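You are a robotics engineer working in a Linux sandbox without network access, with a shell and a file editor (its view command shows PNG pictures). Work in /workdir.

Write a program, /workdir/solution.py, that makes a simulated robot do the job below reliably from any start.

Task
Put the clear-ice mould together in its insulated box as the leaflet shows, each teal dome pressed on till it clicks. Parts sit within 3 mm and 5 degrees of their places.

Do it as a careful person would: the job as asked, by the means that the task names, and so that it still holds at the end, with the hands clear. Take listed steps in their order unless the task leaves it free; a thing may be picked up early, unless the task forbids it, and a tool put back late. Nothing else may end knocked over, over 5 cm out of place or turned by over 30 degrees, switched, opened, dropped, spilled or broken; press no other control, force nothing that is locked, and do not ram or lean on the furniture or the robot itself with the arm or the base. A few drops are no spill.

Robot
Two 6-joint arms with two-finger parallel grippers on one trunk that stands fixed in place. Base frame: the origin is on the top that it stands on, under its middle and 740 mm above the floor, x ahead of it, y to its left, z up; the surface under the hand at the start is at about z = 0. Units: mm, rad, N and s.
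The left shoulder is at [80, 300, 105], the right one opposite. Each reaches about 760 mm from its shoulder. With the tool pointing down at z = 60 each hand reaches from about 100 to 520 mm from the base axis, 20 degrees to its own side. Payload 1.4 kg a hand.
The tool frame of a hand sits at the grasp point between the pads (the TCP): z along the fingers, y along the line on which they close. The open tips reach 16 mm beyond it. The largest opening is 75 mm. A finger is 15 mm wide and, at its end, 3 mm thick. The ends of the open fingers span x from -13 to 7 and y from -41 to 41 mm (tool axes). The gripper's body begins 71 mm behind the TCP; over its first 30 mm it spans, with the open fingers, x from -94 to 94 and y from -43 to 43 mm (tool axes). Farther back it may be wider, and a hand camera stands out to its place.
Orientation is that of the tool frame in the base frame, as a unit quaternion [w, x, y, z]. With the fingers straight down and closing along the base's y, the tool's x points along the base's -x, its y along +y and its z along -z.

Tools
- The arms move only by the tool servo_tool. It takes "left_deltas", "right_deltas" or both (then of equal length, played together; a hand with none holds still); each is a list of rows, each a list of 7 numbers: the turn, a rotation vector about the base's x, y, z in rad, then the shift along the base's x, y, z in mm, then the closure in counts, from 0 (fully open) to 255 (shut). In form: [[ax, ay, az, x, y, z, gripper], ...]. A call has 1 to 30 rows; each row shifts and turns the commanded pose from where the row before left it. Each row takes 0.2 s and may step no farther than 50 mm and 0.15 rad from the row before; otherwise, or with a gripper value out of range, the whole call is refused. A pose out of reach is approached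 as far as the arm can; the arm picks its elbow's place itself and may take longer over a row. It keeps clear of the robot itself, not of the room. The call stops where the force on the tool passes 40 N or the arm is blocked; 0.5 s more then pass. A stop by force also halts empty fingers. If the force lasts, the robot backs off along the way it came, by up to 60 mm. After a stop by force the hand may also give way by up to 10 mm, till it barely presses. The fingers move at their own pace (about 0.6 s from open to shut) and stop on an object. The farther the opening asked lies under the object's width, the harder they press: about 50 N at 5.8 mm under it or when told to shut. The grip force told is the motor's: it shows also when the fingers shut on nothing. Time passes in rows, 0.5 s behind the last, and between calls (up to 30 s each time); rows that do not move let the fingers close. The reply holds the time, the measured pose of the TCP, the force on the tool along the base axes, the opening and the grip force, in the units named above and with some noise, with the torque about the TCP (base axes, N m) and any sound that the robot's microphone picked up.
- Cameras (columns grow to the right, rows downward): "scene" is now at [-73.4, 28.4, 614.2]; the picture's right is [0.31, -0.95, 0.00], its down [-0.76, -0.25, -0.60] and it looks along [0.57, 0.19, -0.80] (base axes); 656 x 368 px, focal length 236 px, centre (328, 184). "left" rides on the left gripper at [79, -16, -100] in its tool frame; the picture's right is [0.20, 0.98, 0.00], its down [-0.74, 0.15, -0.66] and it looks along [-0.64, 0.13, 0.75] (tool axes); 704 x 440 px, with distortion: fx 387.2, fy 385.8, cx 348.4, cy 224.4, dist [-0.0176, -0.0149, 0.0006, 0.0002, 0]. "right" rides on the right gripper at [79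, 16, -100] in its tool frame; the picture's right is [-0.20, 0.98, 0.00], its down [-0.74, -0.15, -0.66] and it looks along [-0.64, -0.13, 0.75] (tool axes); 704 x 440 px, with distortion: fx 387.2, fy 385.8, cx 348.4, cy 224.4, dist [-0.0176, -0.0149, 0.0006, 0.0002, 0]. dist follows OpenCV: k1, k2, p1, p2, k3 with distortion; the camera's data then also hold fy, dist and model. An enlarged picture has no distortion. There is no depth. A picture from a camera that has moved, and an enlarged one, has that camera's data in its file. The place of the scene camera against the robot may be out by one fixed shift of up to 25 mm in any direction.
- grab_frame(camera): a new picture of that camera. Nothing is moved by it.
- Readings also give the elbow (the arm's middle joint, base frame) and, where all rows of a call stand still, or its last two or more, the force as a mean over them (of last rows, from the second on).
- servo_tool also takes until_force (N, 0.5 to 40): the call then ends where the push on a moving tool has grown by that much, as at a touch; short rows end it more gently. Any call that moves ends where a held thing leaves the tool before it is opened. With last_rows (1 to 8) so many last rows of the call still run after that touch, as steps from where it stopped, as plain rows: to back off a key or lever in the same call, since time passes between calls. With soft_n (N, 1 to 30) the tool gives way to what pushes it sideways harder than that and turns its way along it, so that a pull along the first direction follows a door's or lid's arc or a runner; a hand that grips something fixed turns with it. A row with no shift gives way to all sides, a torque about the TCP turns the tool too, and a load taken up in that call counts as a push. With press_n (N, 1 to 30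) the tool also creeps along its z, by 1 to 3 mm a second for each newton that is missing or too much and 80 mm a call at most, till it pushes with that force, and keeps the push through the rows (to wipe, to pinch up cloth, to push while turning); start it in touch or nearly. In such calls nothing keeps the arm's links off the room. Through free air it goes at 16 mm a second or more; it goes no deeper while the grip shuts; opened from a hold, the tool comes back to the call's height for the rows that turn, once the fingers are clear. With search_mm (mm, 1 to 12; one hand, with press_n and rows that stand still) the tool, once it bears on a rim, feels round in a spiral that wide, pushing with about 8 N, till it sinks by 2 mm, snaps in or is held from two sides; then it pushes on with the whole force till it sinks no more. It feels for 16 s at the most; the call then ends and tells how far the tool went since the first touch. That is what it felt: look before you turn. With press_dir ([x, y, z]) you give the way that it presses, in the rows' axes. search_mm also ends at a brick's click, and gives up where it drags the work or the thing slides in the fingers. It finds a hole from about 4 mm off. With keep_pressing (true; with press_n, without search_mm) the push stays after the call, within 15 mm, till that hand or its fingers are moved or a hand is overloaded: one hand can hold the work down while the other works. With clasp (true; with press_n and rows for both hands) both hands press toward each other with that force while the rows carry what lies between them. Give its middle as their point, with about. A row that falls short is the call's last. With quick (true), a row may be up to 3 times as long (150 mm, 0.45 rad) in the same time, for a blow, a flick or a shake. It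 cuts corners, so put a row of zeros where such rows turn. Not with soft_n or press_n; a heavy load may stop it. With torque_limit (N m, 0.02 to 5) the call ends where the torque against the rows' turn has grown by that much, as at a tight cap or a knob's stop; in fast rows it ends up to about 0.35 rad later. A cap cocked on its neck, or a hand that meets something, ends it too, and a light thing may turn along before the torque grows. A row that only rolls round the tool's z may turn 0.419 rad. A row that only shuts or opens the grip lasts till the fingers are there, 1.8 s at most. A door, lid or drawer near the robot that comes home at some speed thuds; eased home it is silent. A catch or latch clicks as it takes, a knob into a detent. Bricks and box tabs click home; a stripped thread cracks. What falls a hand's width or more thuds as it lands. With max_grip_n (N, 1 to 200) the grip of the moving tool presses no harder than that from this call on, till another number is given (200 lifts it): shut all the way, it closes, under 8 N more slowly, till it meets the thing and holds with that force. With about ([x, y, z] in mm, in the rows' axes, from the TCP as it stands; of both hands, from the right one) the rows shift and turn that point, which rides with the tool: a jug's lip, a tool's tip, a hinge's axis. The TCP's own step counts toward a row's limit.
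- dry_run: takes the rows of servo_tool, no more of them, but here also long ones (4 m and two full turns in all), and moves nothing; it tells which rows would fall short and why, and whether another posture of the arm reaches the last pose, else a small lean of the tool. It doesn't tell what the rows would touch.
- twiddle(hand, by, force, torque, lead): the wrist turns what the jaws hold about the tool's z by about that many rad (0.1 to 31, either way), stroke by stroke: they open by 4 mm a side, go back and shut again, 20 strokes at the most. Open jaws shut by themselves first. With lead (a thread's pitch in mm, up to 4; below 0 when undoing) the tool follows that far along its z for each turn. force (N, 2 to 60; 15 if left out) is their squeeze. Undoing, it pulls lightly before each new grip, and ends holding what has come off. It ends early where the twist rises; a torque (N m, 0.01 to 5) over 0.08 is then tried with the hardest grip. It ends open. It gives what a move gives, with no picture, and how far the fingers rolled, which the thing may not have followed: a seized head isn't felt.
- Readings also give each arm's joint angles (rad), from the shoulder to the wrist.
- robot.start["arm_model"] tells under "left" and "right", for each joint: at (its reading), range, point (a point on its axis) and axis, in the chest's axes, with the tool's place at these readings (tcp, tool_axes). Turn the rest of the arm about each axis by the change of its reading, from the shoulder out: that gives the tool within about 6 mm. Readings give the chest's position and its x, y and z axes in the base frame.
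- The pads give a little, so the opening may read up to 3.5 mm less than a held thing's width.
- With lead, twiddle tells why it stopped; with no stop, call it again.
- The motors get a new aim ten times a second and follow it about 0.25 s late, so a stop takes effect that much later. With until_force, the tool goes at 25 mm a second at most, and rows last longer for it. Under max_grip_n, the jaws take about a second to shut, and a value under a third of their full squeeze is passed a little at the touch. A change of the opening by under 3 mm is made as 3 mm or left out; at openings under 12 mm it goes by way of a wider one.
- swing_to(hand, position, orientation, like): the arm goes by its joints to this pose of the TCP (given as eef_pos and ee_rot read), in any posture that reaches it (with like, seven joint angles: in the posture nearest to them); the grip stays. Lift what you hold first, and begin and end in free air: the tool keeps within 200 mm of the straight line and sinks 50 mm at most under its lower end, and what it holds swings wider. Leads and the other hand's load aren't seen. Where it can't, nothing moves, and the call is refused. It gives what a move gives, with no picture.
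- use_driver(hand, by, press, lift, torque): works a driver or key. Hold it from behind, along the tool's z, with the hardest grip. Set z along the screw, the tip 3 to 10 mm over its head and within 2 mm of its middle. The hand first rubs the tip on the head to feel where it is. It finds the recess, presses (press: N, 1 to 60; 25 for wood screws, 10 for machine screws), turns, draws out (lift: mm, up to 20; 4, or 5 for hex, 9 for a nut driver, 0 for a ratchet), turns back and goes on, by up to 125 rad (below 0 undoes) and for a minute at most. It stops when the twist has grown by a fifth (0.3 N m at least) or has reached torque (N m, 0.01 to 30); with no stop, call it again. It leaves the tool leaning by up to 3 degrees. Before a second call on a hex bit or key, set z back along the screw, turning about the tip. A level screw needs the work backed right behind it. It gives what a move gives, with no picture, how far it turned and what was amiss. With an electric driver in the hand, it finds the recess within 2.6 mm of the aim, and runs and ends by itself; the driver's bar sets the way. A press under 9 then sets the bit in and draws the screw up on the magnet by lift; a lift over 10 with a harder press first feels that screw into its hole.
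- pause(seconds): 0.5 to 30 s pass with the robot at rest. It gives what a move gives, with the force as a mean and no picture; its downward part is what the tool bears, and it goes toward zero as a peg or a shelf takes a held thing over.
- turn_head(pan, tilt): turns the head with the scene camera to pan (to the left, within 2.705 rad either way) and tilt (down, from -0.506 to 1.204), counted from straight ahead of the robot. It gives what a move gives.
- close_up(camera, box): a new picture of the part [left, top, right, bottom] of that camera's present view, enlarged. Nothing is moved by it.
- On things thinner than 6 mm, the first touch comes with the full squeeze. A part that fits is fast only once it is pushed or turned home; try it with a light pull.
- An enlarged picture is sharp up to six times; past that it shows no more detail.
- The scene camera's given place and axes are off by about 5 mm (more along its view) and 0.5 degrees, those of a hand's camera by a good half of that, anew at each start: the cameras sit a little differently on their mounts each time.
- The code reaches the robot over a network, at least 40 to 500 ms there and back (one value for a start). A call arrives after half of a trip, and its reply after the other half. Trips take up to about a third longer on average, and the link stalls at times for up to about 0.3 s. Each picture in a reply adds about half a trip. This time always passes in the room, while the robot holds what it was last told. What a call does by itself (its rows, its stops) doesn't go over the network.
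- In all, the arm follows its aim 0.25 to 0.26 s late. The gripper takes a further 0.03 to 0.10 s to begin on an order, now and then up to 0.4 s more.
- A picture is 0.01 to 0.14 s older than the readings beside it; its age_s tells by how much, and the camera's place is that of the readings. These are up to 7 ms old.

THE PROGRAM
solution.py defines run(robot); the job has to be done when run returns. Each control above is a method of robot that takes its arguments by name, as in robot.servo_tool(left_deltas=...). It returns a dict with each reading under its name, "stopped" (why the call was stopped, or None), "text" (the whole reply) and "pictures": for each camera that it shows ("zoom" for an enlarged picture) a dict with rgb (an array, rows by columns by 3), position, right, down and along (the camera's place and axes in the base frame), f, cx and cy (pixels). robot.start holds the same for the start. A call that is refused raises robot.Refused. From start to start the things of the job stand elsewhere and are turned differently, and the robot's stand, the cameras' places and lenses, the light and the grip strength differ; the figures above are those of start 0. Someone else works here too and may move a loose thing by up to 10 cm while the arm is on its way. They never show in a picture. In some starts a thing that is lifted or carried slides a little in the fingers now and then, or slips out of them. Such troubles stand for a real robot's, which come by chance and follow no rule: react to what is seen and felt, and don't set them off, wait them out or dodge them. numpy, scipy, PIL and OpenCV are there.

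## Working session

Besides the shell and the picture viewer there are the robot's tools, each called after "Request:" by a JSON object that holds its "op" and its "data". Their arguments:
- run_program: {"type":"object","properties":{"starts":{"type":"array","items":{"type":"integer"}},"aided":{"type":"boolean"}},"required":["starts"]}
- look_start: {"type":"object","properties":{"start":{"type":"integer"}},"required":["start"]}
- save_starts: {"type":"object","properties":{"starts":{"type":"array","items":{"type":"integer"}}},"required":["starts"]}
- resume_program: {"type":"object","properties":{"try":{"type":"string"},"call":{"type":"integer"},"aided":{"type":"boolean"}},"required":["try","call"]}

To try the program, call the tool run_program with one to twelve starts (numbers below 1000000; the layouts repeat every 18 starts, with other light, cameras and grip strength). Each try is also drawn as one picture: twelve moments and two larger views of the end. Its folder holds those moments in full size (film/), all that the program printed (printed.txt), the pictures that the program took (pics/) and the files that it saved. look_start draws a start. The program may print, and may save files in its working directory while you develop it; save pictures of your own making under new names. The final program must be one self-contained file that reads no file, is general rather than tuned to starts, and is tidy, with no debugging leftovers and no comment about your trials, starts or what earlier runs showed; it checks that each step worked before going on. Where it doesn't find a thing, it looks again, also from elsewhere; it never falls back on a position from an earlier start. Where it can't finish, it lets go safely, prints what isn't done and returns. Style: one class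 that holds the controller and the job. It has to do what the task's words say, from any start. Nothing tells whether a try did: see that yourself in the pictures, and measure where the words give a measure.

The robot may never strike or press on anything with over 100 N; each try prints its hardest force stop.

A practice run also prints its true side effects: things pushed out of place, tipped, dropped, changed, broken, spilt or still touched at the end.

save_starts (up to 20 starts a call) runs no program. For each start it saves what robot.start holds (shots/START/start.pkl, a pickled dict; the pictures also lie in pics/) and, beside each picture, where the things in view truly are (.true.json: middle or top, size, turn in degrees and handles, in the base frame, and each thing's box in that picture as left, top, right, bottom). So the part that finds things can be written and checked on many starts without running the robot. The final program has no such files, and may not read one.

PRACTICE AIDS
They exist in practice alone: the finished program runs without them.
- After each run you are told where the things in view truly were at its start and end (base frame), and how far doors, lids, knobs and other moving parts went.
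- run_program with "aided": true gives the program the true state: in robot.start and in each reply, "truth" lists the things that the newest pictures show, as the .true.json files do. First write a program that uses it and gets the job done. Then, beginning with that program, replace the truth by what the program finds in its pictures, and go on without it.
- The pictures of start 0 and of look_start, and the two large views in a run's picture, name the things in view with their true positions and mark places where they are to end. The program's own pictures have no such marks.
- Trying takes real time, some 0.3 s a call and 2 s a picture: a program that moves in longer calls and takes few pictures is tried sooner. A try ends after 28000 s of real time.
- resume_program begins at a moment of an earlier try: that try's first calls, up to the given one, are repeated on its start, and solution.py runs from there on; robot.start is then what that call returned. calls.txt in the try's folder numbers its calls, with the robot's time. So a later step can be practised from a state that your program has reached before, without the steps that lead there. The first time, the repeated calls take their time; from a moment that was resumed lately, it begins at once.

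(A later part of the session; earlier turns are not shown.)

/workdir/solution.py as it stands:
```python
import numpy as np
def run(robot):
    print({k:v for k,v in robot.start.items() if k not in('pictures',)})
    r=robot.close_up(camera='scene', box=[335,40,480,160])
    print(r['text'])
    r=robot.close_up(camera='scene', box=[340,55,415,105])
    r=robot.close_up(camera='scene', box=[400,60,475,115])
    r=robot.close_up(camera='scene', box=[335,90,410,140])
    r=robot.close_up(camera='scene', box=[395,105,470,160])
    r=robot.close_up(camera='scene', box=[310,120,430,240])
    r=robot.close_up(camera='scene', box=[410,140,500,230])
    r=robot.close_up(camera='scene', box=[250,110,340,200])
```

View /workdir/pics/l0.png

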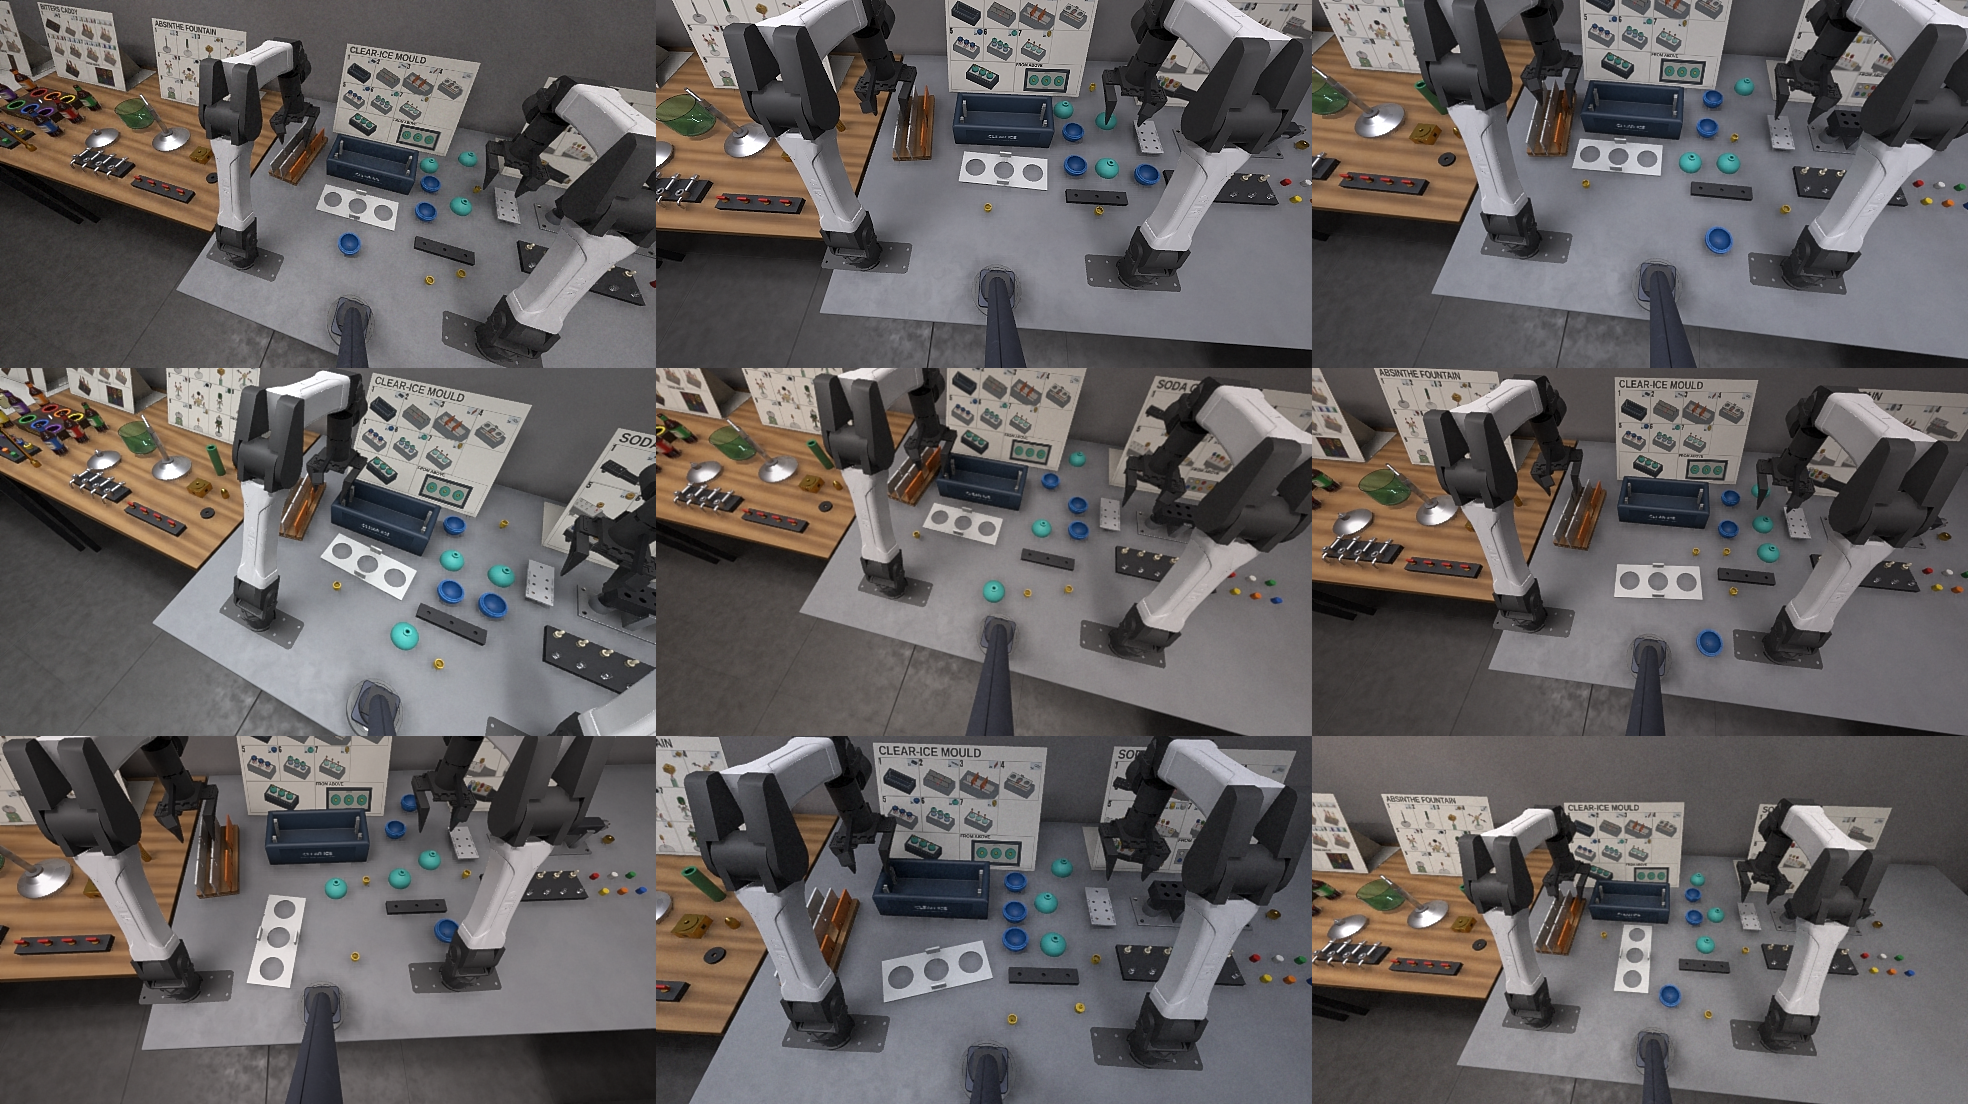

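View /workdir/pics/l1.png

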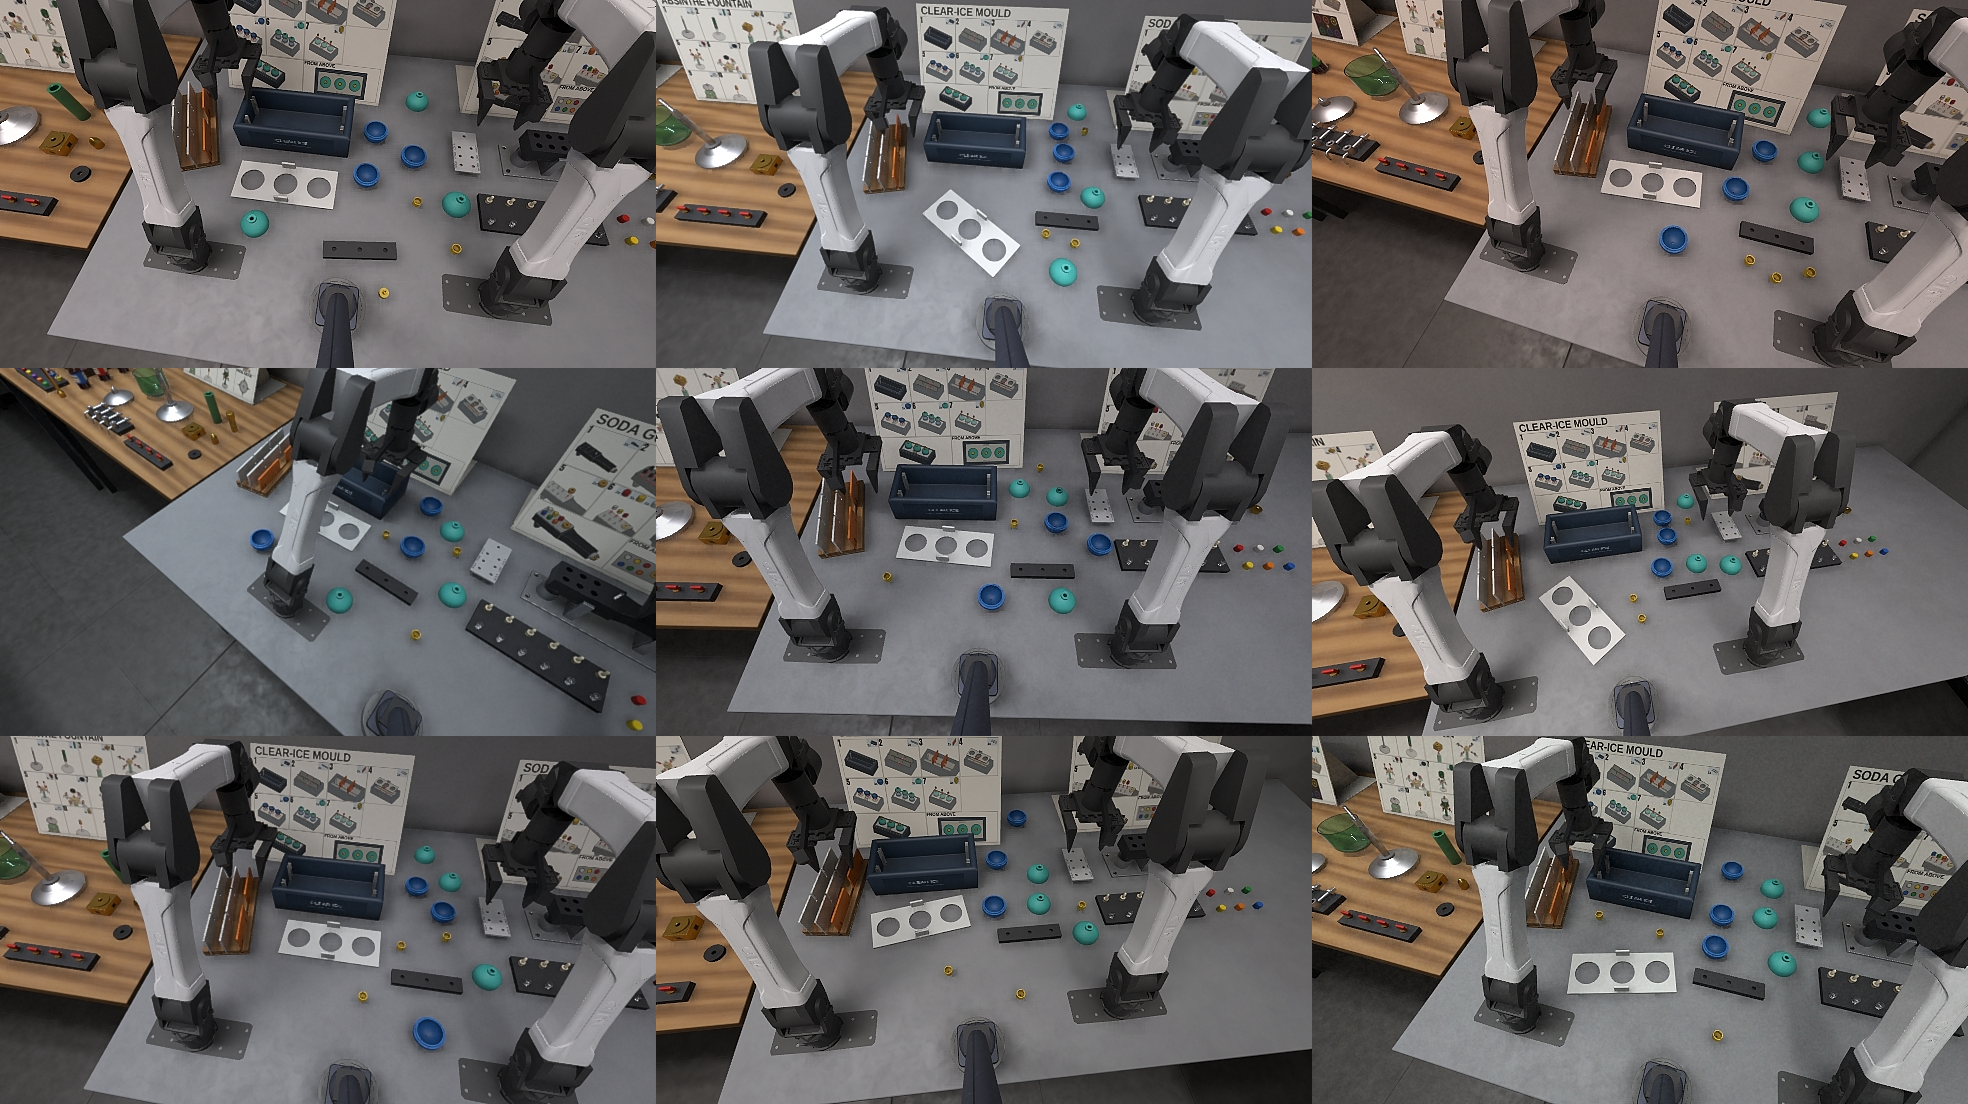

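```bash
mkdir -p /workdir/dev && cd /workdir/dev && cat > kin.py <<'E'
import numpy as np, cv2
from scipy.spatial.transform import Rotation as Rot
from scipy.optimize import least_squares

def rot(v):
    return cv2.Rodrigues(np.asarray(v, float).reshape(3))[0]
def rotvec(R):
    return Rot.from_matrix(R).as_rotvec()
def pose(R=None, p=(0,0,0)):
    T=np.eye(4)
    if R is not None: T[:3,:3]=R
    T[:3,3]=p
    return T
def inv(T):
    return pose(T[:3,:3].T, -T[:3,:3].T@T[:3,3])
def unit(v):
    v=np.asarray(v,float); return v/np.linalg.norm(v)
def ortho(M):
    u,_,vt=np.linalg.svd(M); return u@vt
def quat_R(q):
    return Rot.from_quat([q[1],q[2],q[3],q[0]]).as_matrix()
def R_quat(R):
    q=Rot.from_matrix(R).as_quat(); return [float(q[3]),float(q[0]),float(q[1]),float(q[2])]
def cam_pose(p):
    return pose(ortho(np.array([p['right'],p['down'],p['along']],float).T), p['position'])
def tool_pose(r,h):
    return pose(quat_R(r[h+'_ee_rot']), r[h+'_eef_pos'])
J=[0,1,3,4,5,6]
class Arm:
    def __init__(s,start,h):
        m=start['arm_model'][h]
        s.q0=np.array(m['at'])[J]; s.lo,s.hi=np.array(m['range'])[J].T
        s.pt=np.array(m['point'])[J]+start['chest position']
        s.ax=np.array([unit(m['axis'][j]) for j in J])
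        s.T0=pose(ortho(np.array(m['tool_axes']).T), np.array(m['tcp'])+start['chest position'])
    def chain(s,q):
        T=np.eye(4); P=[];A=[]
        for i in range(6):
            P.append(T[:3,:3]@s.pt[i]+T[:3,3]); A.append(T[:3,:3]@s.ax[i])
            R=rot(s.ax[i]*(q[i]-s.q0[i])); T=T@pose(R,s.pt[i]-R@s.pt[i])
        return T@s.T0,np.array(P),np.array(A)
    def fk(s,q): return s.chain(q)[0]
    def ik(s,T,q=None,margin=0.05):
        q=np.array(s.q0 if q is None else q,float)
        for it in range(60):
            C,P,A=s.chain(q)
            e=np.r_[T[:3,3]-C[:3,3],200*rotvec(T[:3,:3]@C[:3,:3].T)]
            if np.linalg.norm(e)<0.02: break
            Jm=np.vstack([np.cross(A,C[:3,3]-P).T,200*A.T])
            d=np.linalg.solve(Jm.T@Jm+30*np.eye(6),Jm.T@e)
            d*=min(1,0.4/np.abs(d).max())
            qn=np.clip(q+d,s.lo+margin,s.hi-margin)
            if np.abs(qn-q).max()<1e-5: break
            q=qn
        return q,np.linalg.norm(e)
E
cat > t1.py <<'E'
from kin import *
import pickle
np.set_printoptions(precision=3,suppress=True,linewidth=160)
s=pickle.load(open('../shots/0/start.pkl','rb'))
for h in('left','right'):
    a=Arm(s,h); print(h,a.fk(a.q0)); print(inv(tool_pose(s,h))@cam_pose(s['pictures'][h]))
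a=Arm(s,'left')
D=np.diag([-1.,1,-1])
for r in(100,150,200,250,300,350,400,450,500,550,600,650):
    row=[]
    for z in(20,60,100,140,180,220):
        for t in range(0,80,2):
            q,e=a.ik(pose(rot([0,-np.radians(t),0])@D,[60+r,300,z]))
            if e<.1: break
        row.append(t)
    print(r,row)
# box places from scene
for k in range(18):
    s=pickle.load(open(f'../shots/{k}/start.pkl','rb'))
    p=s['pictures']['scene']; im=p['rgb'].astype(float)
    hsv=cv2.cvtColor(cv2.GaussianBlur(p['rgb'],(3,3),0),cv2.COLOR_RGB2HSV)
    m=((hsv[...,0]>98)&(hsv[...,0]<120)&(hsv[...,1]>70)&(hsv[...,2]<110)).astype(np.uint8)
    m=cv2.morphologyEx(m,cv2.MORPH_OPEN,np.ones((3,3)))
    n,l,st,c=cv2.connectedComponentsWithStats(m); i=1+np.argmax(st[1:,4])
    C=cam_pose(p); d=C[:3,:3]@[(c[i,0]-p['cx'])/p['f'],(c[i,1]-p['cy'])/p['f'],1]
    print(k,C[:3,3]+d*(45-C[2,3])/d[2],p['f'],s['pictures']['left']['f'],s['pictures']['left']['rgb'].shape,s['pictures']['left'].get('dist'))
import json,glob
print(set(t['name'] for f in glob.glob('../shots/*/pics/*.true.json') for t in json.load(open(f))['things']))
E
python3 t1.py
```

```text
left [[ -1.     -0.005  -0.009 398.3  ]
 [ -0.004   1.     -0.013 294.2  ]
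 [  0.009  -0.013  -1.    114.1  ]
 [  0.      0.      0.      1.   ]]
[[  0.202  -0.739  -0.642  78.788]
 [  0.979   0.154   0.131 -15.229]
 [  0.002  -0.656   0.755 -99.495]
 [  0.      0.      0.      1.   ]]
right [[  -1.       0.006   -0.021  397.9  ]
 [   0.006    1.       0.01  -294.3  ]
 [   0.021    0.01    -1.     121.9  ]
 [   0.       0.       0.       1.   ]]
[[  -0.202   -0.739   -0.643   79.717]
 [   0.979   -0.152   -0.133   15.341]
 [   0.001   -0.656    0.755 -100.476]
 [   0.       0.       0.       1.   ]]
100 [0, 0, 0, 4, 22, 34]
150 [0, 0, 0, 0, 10, 22]
200 [0, 0, 0, 0, 6, 16]
250 [0, 0, 0, 0, 4, 14]
300 [0, 0, 0, 0, 6, 14]
350 [0, 0, 0, 2, 10, 16]
400 [0, 0, 0, 6, 14, 20]
450 [0, 2, 8, 14, 20, 26]
500 [8, 12, 16, 22, 28, 34]
550 [20, 24, 28, 32, 38, 42]
600 [32, 34, 38, 42, 46, 52]
650 [44, 46, 50, 52, 58, 62]
0 [492.56   47.077  45.   ] 236.2 387.2 (440, 704, 3) [-0.018 -0.015  0.001  0.     0.   ]
1 [470.27  -18.519  45.   ] 261.8 387.2 (440, 704, 3) [-0.018 -0.015  0.001  0.     0.   ]
2 [453.918  86.062  45.   ] 260.1 387.2 (440, 704, 3) [-0.018 -0.015  0.001  0.     0.   ]
3 [497.39  130.232  45.   ] 272.2 387.2 (440, 704, 3) [-0.018 -0.015  0.001  0.     0.   ]
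4 [494.104 156.865  45.   ] 228.8 387.2 (440, 704, 3) [-0.018 -0.015  0.001  0.     0.   ]
5 [375.783  -7.206  45.   ] 239.2 387.2 (440, 704, 3) [-0.018 -0.015  0.001  0.     0.   ]
6 [403.588   6.23   45.   ] 269.6 387.2 (440, 704, 3) [-0.018 -0.015  0.001  0.     0.   ]
7 [416.624 159.262  45.   ] 296.1 387.2 (440, 704, 3) [-0.018 -0.015  0.001  0.     0.   ]
8 [472.955  83.515  45.   ] 220.7 387.2 (440, 704, 3) [-0.018 -0.015  0.001  0.     0.   ]
9 [329.303 151.884  45.   ] 293.3 387.2 (440, 704, 3) [-0.018 -0.015  0.001  0.     0.   ]
10 [457.71  88.04  45.  ] 273.0 387.2 (440, 704, 3) [-0.018 -0.015  0.001  0.     0.   ]
11 [518.44   51.766  45.   ] 290.4 387.2 (440, 704, 3) [-0.018 -0.015  0.001  0.     0.   ]
12 [442.873 320.728  45.   ] 293.9 387.2 (440, 704, 3) [-0.018 -0.015  0.001  0.     0.   ]
13 [487.612 118.161  45.   ] 288.6 387.2 (440, 704, 3) [-0.018 -0.015  0.001  0.     0.   ]
14 [384.608  40.76   45.   ] 250.6 387.2 (440, 704, 3) [-0.018 -0.015  0.001  0.     0.   ]
15 [489.836  91.215  45.   ] 301.5 387.2 (440, 704, 3) [-0.018 -0.015  0.001  0.     0.   ]
16 [507.427 103.269  45.   ] 285.5 387.2 (440, 704, 3) [-0.018 -0.015  0.001  0.     0.   ]
17 [486.207 155.04   45.   ] 300.1 387.2 (440, 704, 3) [-0.018 -0.015  0.001  0.     0.   ]
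{'lower ball mould', 'overflow vent', 'baffle holder', 'long baffle', 'short baffle', 'upper ball mould', 'button plate', 'soda gun', 'plate rest', 'valve spool', 'mould deck'}
```

```bash
cd /workdir/dev && cat > ex_base.py <<'E'
import pickle, time
np.set_printoptions(precision=2,suppress=True,linewidth=160)
DOWN=np.diag([-1.,1,-1])
class X:
    def __init__(s,robot):
        s.robot=robot; s.r=robot.start; s.arm={h:Arm(robot.start,h) for h in('left','right')}
        s.cam={h:inv(tool_pose(s.r,h))@cam_pose(s.r['pictures'][h]) for h in s.arm}
        s.log=[]; s.keep('start',s.r)
    def keep(s,tag,r):
        s.log.append((tag,r)); return r
    def q(s,h): return np.array(s.r[h+'_joint angles'])[J]
    def view_pose(s,h,P,d,L,zmin=110):
        d=unit(d); P=np.array(P,float); best=None
        x=unit(np.cross(d,[0.3,0.9,0.1]))
        for roll in np.radians(np.arange(0,360,10)):
            xx=rot(d*roll)@x
            T=pose(np.array([xx,np.cross(d,xx),d]).T,P-L*d)@inv(s.cam[h])
            pts=np.array([[0,41,16],[0,-41,16],[94,43,-71],[94,-43,-71],[-40,43,-71],[-40,-43,-71]])@T[:3,:3].T+T[:3,3]
            if pts[:,2].min()<zmin: continue
            q,e=s.arm[h].ik(T)
            if e>.1: continue
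            c=np.abs(q-s.arm[h].q0).sum()
            if best is None or c<best[0]: best=(c,T,q)
        return best and best[1:]
    def swing(s,h,T,q=None):
        if q is None: q,e=s.arm[h].ik(T)
        t=time.time()
        try:
            s.r=s.robot.swing_to(hand=h,position=[float(x) for x in T[:3,3]],orientation=R_quat(T[:3,:3]),like=[float(x) for x in np.insert(q,2,0)])
        except s.robot.Refused as e:
            print('refused',e); return False
        M=tool_pose(s.r,h)
        print('swing',h,T[:3,3],'err',M[:3,3]-T[:3,3],np.degrees(rotvec(M[:3,:3]@T[:3,:3].T)),s.r['stopped'],s.r['time_s'],round(time.time()-t,2),list(s.r.get('pictures',{})))
        return True
    def shot(s,h,tag='',box=None):
        t=time.time()
        r=s.robot.grab_frame(camera=h) if box is None else s.robot.close_up(camera=h,box=box)
        s.keep(tag,r); print('shot',tag,len(s.log)-1,round(time.time()-t,2),list(r['pictures']))
        return r
    def view(s,h,P,d,L,tag='',zmin=110):
        b=s.view_pose(h,P,d,L,zmin)
        if b is None: print('no view',tag,P,d,L); return False
        if s.swing(h,*b): s.shot(h,tag); return True
    def save(s):
        pickle.dump(s.log,open('log.pkl','wb'))
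E
cat > ex1.py <<'E'
def run(robot):
    x=X(robot)
    B=np.array([325,152,50.])
    x.swing('left',pose(DOWN,[330,294,160]))
    for d,L in(((0,0,-1),260),((0,-.5,-1),250),((.5,-.3,-1),250),((.8,0,-1),250),((0,-1,-1),260)):
        x.view('left',B,d,L,'box')
    print(x.r['text'])
    for P in ([325,40,50],[325,265,50]):
      for d,L in(((0,0,-1),200),((.3,-.5,-1),200),((0,-.6,-1),200)):
        if x.view('left',P,d,L,'guide'):
            x.shot('left','z',[352-110,220-70,352+110,220+70])
    for d,L in(((0,0,-1),260),((.4,1,-.7),250),((.8,0,-1),250)):
        x.view('left',[374,408,40],d,L,'holder')
    x.swing('left',pose(DOWN,[300,400,160]))
    x.swing('right',pose(DOWN,[330,-294,160]))
    for P in ([238,-148,13],[288,-33,16],[250,-238,18]):
        for d,L in(((0,0,-1),240),((.5,.5,-.7),260),((.5,.5,-.35),330)):
            if x.view('right',P,d,L,'round',zmin=70):
                w=60 if P[2]==13 else 110
                x.shot('right','z',[352-w,220-w*.62,352+w,220+w*.62])
    x.save()
E
cat kin.py ex_base.py ex1.py > ../solution.py
```

```text
(no output)
```

Request:
{"op": "run_program", "data": {"starts": [9]}}

```text
start 9: the program ran to its end; ended at 24 s after 39 calls; force stops 0; side effects: none; picture: runs/003_start9/film.png
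truly, at the start (base frame, mm): long baffle middle [362.0, 442.0, 34.0], turned -160.0 degrees; short baffle middle [325.0, 351.0, 34.0], turned -160.0 degrees; long baffle middle [374.0, 408.0, 34.0], turned -160.0 degrees; short baffle middle [449.0, 397.0, 34.0], turned -160.0 degrees; mould deck middle [250.0, 150.0, 13.0], turned -90.0 degrees; lower ball mould middle [288.0, -33.0, 16.0], turned 84.0 degrees; overflow vent middle [40.0, -86.0, 13.0], turned 108.0 degrees; lower ball mould middle [417.0, -46.0, 16.0], turned -173.0 degrees; overflow vent middle [142.0, -224.0, 13.0], turned 57.0 degrees; lower ball mould middle [355.0, -140.0, 16.0], turned 159.0 degrees; overflow vent middle [238.0, -148.0, 13.0], turned 5.0 degrees; upper ball mould middle [145.0, 195.0, 18.0], turned 93.0 degrees; upper ball mould middle [250.0, -238.0, 18.0], turned -4.0 degrees; upper ball mould middle [549.0, -153.0, 18.0], turned 114.0 degrees; button plate middle [390.0, -265.0, 17.0], turned 0.0 degrees; plate rest middle [390.0, -265.0, 7.0], turned 0.0 degrees
truly, at the end (base frame, mm): long baffle middle [362.0, 442.0, 34.0], turned -160.0 degrees; short baffle middle [325.0, 351.0, 34.0], turned -160.0 degrees; long baffle middle [374.0, 408.0, 34.0], turned -160.0 degrees; short baffle middle [449.0, 397.0, 34.0], turned -160.0 degrees; mould deck middle [250.0, 150.0, 13.0], turned -90.0 degrees; lower ball mould middle [288.0, -33.0, 16.0], turned 84.0 degrees; overflow vent middle [40.0, -86.0, 13.0], turned 108.0 degrees; lower ball mould middle [417.0, -46.0, 16.0], turned -173.0 degrees; overflow vent middle [142.0, -224.0, 13.0], turned 57.0 degrees; lower ball mould middle [355.0, -140.0, 16.0], turned 159.0 degrees; overflow vent middle [238.0,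 -148.0, 13.0], turned 5.0 degrees; upper ball mould middle [145.0, 195.0, 18.0], turned 93.0 degrees; upper ball mould middle [250.0, -238.0, 18.0], turned -4.0 degrees; upper ball mould middle [549.0, -153.0, 18.0], turned 114.0 degrees; valve spring middle [216.0, -305.0, 16.0], turned 90.0 degrees; valve spring middle [216.0, -349.0, 16.0], turned 90.0 degrees
[0.06, 0.0, 0.02]
left_finger_gap: 75.0
left_grasp_force: 0.1
left_joint angles: [0.311, 0.026, 0.0, 1.733, 1.4, 1.513, -1.37]
left_elbow: [86.1, 292.1, 369.0]
right_eef_pos: [398.1, -294.6, 121.8]
right_ee_rot: [-0.01, 0.003, 1.0, 0.006]
right_contact_force: [-0.9, 0.3, -0.9]
right_torque: [0.01, 0.02, 0.02]
right_finger_gap: 75.0
right_grasp_force: 0.1
right_joint angles: [0.009, 0.454, 0.0, 1.283, 1.426, 1.559, 0.012]
right_elbow: [196.0, -298.9, 341.8]
chest position: [0.3, -0.1, 105.0]
chest axes: [[1.0, 0.0, 0.0], [0.0, 1.0, 0.0], [0.0, 0.0, 1.0]]
head pan, tilt: [0.138, 1.065]
no view guide [325, 40, 50] (0, 0, -1) 200
no view guide [325, 40, 50] (0.3, -0.5, -1) 200
no view guide [325, 40, 50] (0, -0.6, -1) 200
no view guide [325, 265, 50] (0, 0, -1) 200
no view guide [325, 265, 50] (0.3, -0.5, -1) 200
no view guide [325, 265, 50] (0, -0.6, -1) 200
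swing left [376.16 403.48 171.88] err [-6.86  0.22 -4.48] [ 3.28 -1.47 -3.19] None 9.6 2.57 []
shot holder 6 1.33 ['left']
no view holder [374, 408, 40] (0.4, 1, -0.7) 250
swing left [293.97 408.38 132.05] err [ 1.83 -7.98 -0.65] [-2.09  0.3   4.53] None 11.1 1.73 []
shot holder 7 1.71 ['left']
swing left [300. 400. 160.] err [ 2.8  1.5 -7.4] [-0.69  0.23 -1.72] None 12.1 1.01 []
swing right [ 330. -294.  160.] err [4.2 0.2 5. ] [ 0.46 -1.6   0.11] None 13.1 1.15 []
swing right [ 233.79 -143.76  125.28] err [-2.19 -9.74 -2.48] [-1.25 -2.37  4.15] None 14.3 1.45 []
shot round 8 1.1 ['right']
shot z 9 0.85 ['zoom']
swing right [ 166.69 -214.55  102.56] err [-4.09  4.75  6.34] [ 0.49  2.73 -4.03] None 15.7 1.53 []
shot round 10 1.28 ['right']
shot z 11 1.0 ['zoom']
refused it found no way there; nothing moved
swing right [283.79 -28.76 128.28] err [-2.09 -5.74 -4.68] [ 0.78 -3.15  3.31] None 17.5 1.85 []
shot round 12 1.49 ['right']
shot z 13 0.92 ['zoom']
swing right [ 218.24 -102.12  104.83] err [-9.44  4.82  4.37] [ 1.14  3.32 -3.96] None 18.9 1.67 []
shot round 14 1.17 ['right']
shot z 15 0.95 ['zoom']
swing right [ 157.62 -162.73  100.39] err [-3.42 -3.27  1.81] [-0.74  1.1   0.67] None 20.4 1.48 []
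shot round 16 1.92 ['right']
shot z 17 0.98 ['zoom']
swing right [ 248.47 -232.22  130.28] err [-3.67 -3.78 -7.38] [-1.99 -1.55  2.13] None 22.2 2.35 []
shot round 18 1.16 ['right']
shot z 19 0.99 ['zoom']
swing right [ 179.6  -306.31  106.95] err [-0.2   6.11  3.25] [ 1.27  0.62 -4.48] None 23.9 1.26 []
shot round 20 1.45 ['right']
shot z 21 0.96 ['zoom']
no view round [250, -238, 18] (0.5, 0.5, -0.35) 330
```

```bash
cd /workdir/runs; ls; ls */ | tail -12
```

```text
002_start0
003_start9
pics
printed.txt
solution.py

003_start9/:
calls.txt
film
film.png
log.pkl
pics
printed.txt
solution.py
```

```bash
cd /workdir; head -12 runs/003_start9/printed.txt; head -8 runs/003_start9/calls.txt; cat > dev/mont.py <<'E'
import sys,pickle,numpy as np,cv2
def montage(ims,path,cols=2,scale=1.0,labels=None):
    h=max(i.shape[0] for i in ims); w=max(i.shape[1] for i in ims)
    rows=(len(ims)+cols-1)//cols
    W=np.zeros((rows*h,cols*w,3),np.uint8)
    for k,i in enumerate(ims):
        i=np.ascontiguousarray(i).copy()
        if labels: cv2.putText(i,str(labels[k]),(5,20),0,0.6,(255,255,0),2)
        W[(k//cols)*h:(k//cols)*h+i.shape[0],(k%cols)*w:(k%cols)*w+i.shape[1]]=i
    if scale!=1: W=cv2.resize(W,None,fx=scale,fy=scale,interpolation=cv2.INTER_AREA if scale<1 else cv2.INTER_CUBIC)
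    cv2.imwrite(path,W[...,::-1])
if __name__=='__main__':
    log=pickle.load(open(sys.argv[1]+'/log.pkl','rb'))
    idx=[int(a) for a in sys.argv[2].split(',')]
    montage([list(log[i][1]['pictures'].values())[0]['rgb'] for i in idx],'/workdir/pics/m.png',int(sys.argv[3]) if len(sys.argv)>3 else 2,float(sys.argv[4]) if len(sys.argv)>4 else 1,idx)
E
python3 dev/mont.py runs/003_start9 1,2,3,4,5,6; cp pics/m.png pics/m1.png;  python3 dev/mont.py runs/003_start9 9,11,13,17,19,21
```

```text
swing left [330. 294. 160.] err [ 5.  -0.3  4.1] [-0.57 -1.6   0.  ] None 1.0 1.2 []
swing left [323.75 147.16 181.88] err [-1.95  7.54 -8.78] [ 2.54 -1.32 -3.22] None 2.4 1.55 []
shot box 1 1.2 ['left']
swing left [324.34 202.07 161.23] err [-0.24  2.33 -7.93] [ 3.41  1.58 -0.8 ] None 3.6 1.53 []
shot box 2 1.24 ['left']
swing left [268.04 181.59 153.73] err [  1.36 -10.29   5.27] [-2.92  2.24  3.48] None 4.8 1.41 []
shot box 3 1.24 ['left']
swing left [245.08 153.24 142.14] err [-6.18 -4.94 -6.74] [-1.56  3.28 -0.81] None 6.1 1.44 []
shot box 4 1.65 ['left']
swing left [325.35 248.78 139.72] err [-1.75  1.82 -0.02] [1.13 0.83 3.89] None 7.6 1.54 []
shot box 5 1.18 ['left']
time_s: 7.6
1 1.0 s swing_to
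2 2.4 s swing_to
3 2.4 s grab_frame
4 3.6 s swing_to
5 3.7 s grab_frame
6 4.8 s swing_to
7 4.9 s grab_frame
8 6.1 s swing_to
```

View /workdir/pics/m1.png

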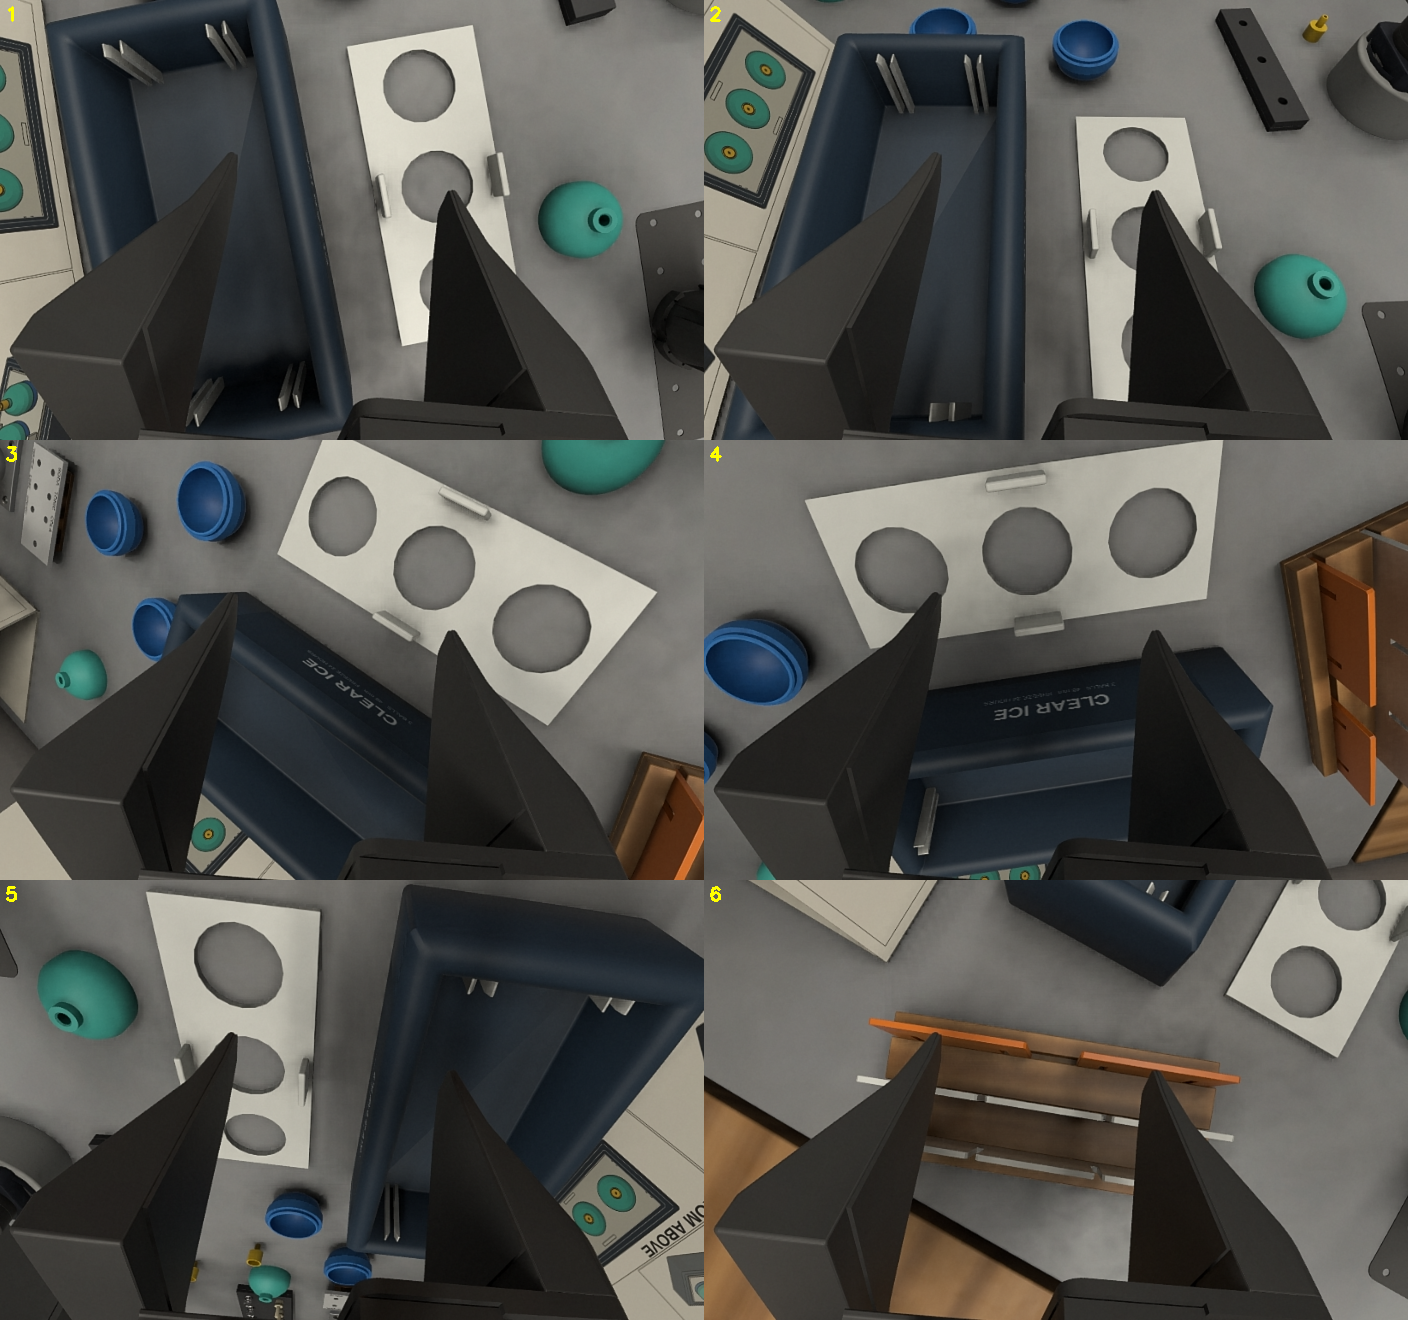

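View /workdir/pics/m.png

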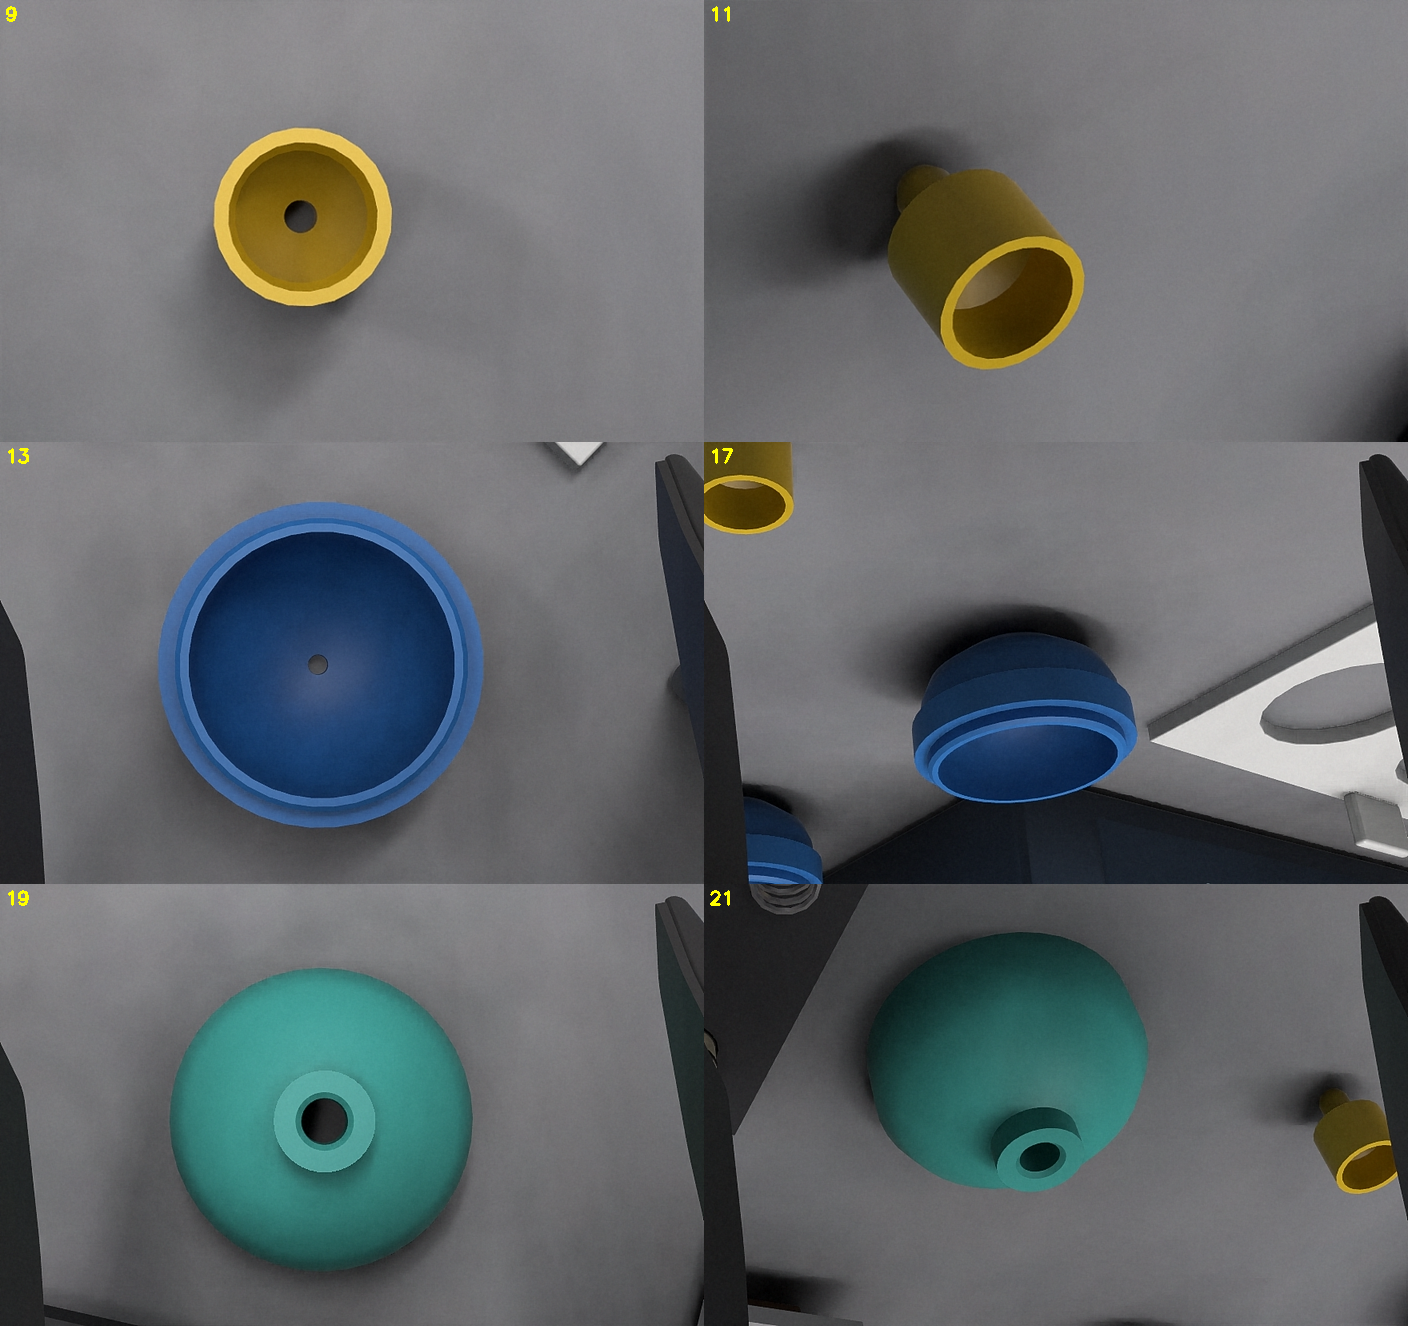

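```bash
cd /workdir/dev && cat > ex2.py <<'E'
def run(robot):
    x=X(robot); h='left'; a=x.arm[h]
    T=pose(rot([0,-.3,0])@DOWN,[330,294,160])
    x.swing(h,T); q0,_=a.ik(T)
    C=T.copy()
    def step(d,n=1,tag=''):
        nonlocal C
        t=time.time()
        x.r=robot.servo_tool(left_deltas=[[float(v) for v in d]+[0]]*n)
        for i in range(n): C=pose(rot(d[:3])@C[:3,:3],C[:3,3]+d[3:])
        qc,_=a.ik(C); M=tool_pose(x.r,h); F=a.fk(x.q(h))
        print(tag,'t%.1f'%x.r['time_s'],'%.1f'%(time.time()-t),'dq cmd',np.round(1000*(qc-q0)).astype(int),'got',np.round(1000*(x.q(h)-q0)).astype(int),'p',M[:3,3]-T[:3,3],'F',x.r[h+'_contact_force'],list(x.r['pictures']))
    step(np.zeros(6),1,'zero'); print(x.r['text']);step(np.zeros(6),5,'zero')
    for i in range(6): step(np.array([0,0,0,0,3,0.]),1,'+y')
    for i in range(8): step(np.array([0,0,0,0,-3,0.]),1,'-y')
    for i in range(6): step(np.array([0,0,0,0,0,3.]),1,'+z')
    for i in range(8): step(np.array([0,0,0,0,0,-3.]),1,'-z')
    for i in range(6): step(np.array([0,0,.02,0,0,0.]),1,'+rz')
    for i in range(8): step(np.array([0,0,-.02,0,0,0.]),1,'-rz')
    x.r=robot.pause(seconds=5); print(1000*(x.q(h)-q0))
    print(robot.dry_run(left_deltas=[[0,0,0,300,0,0,0]])['text'])
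E
cat kin.py ex_base.py ex2.py > ../solution.py
```

```text
(no output)
```

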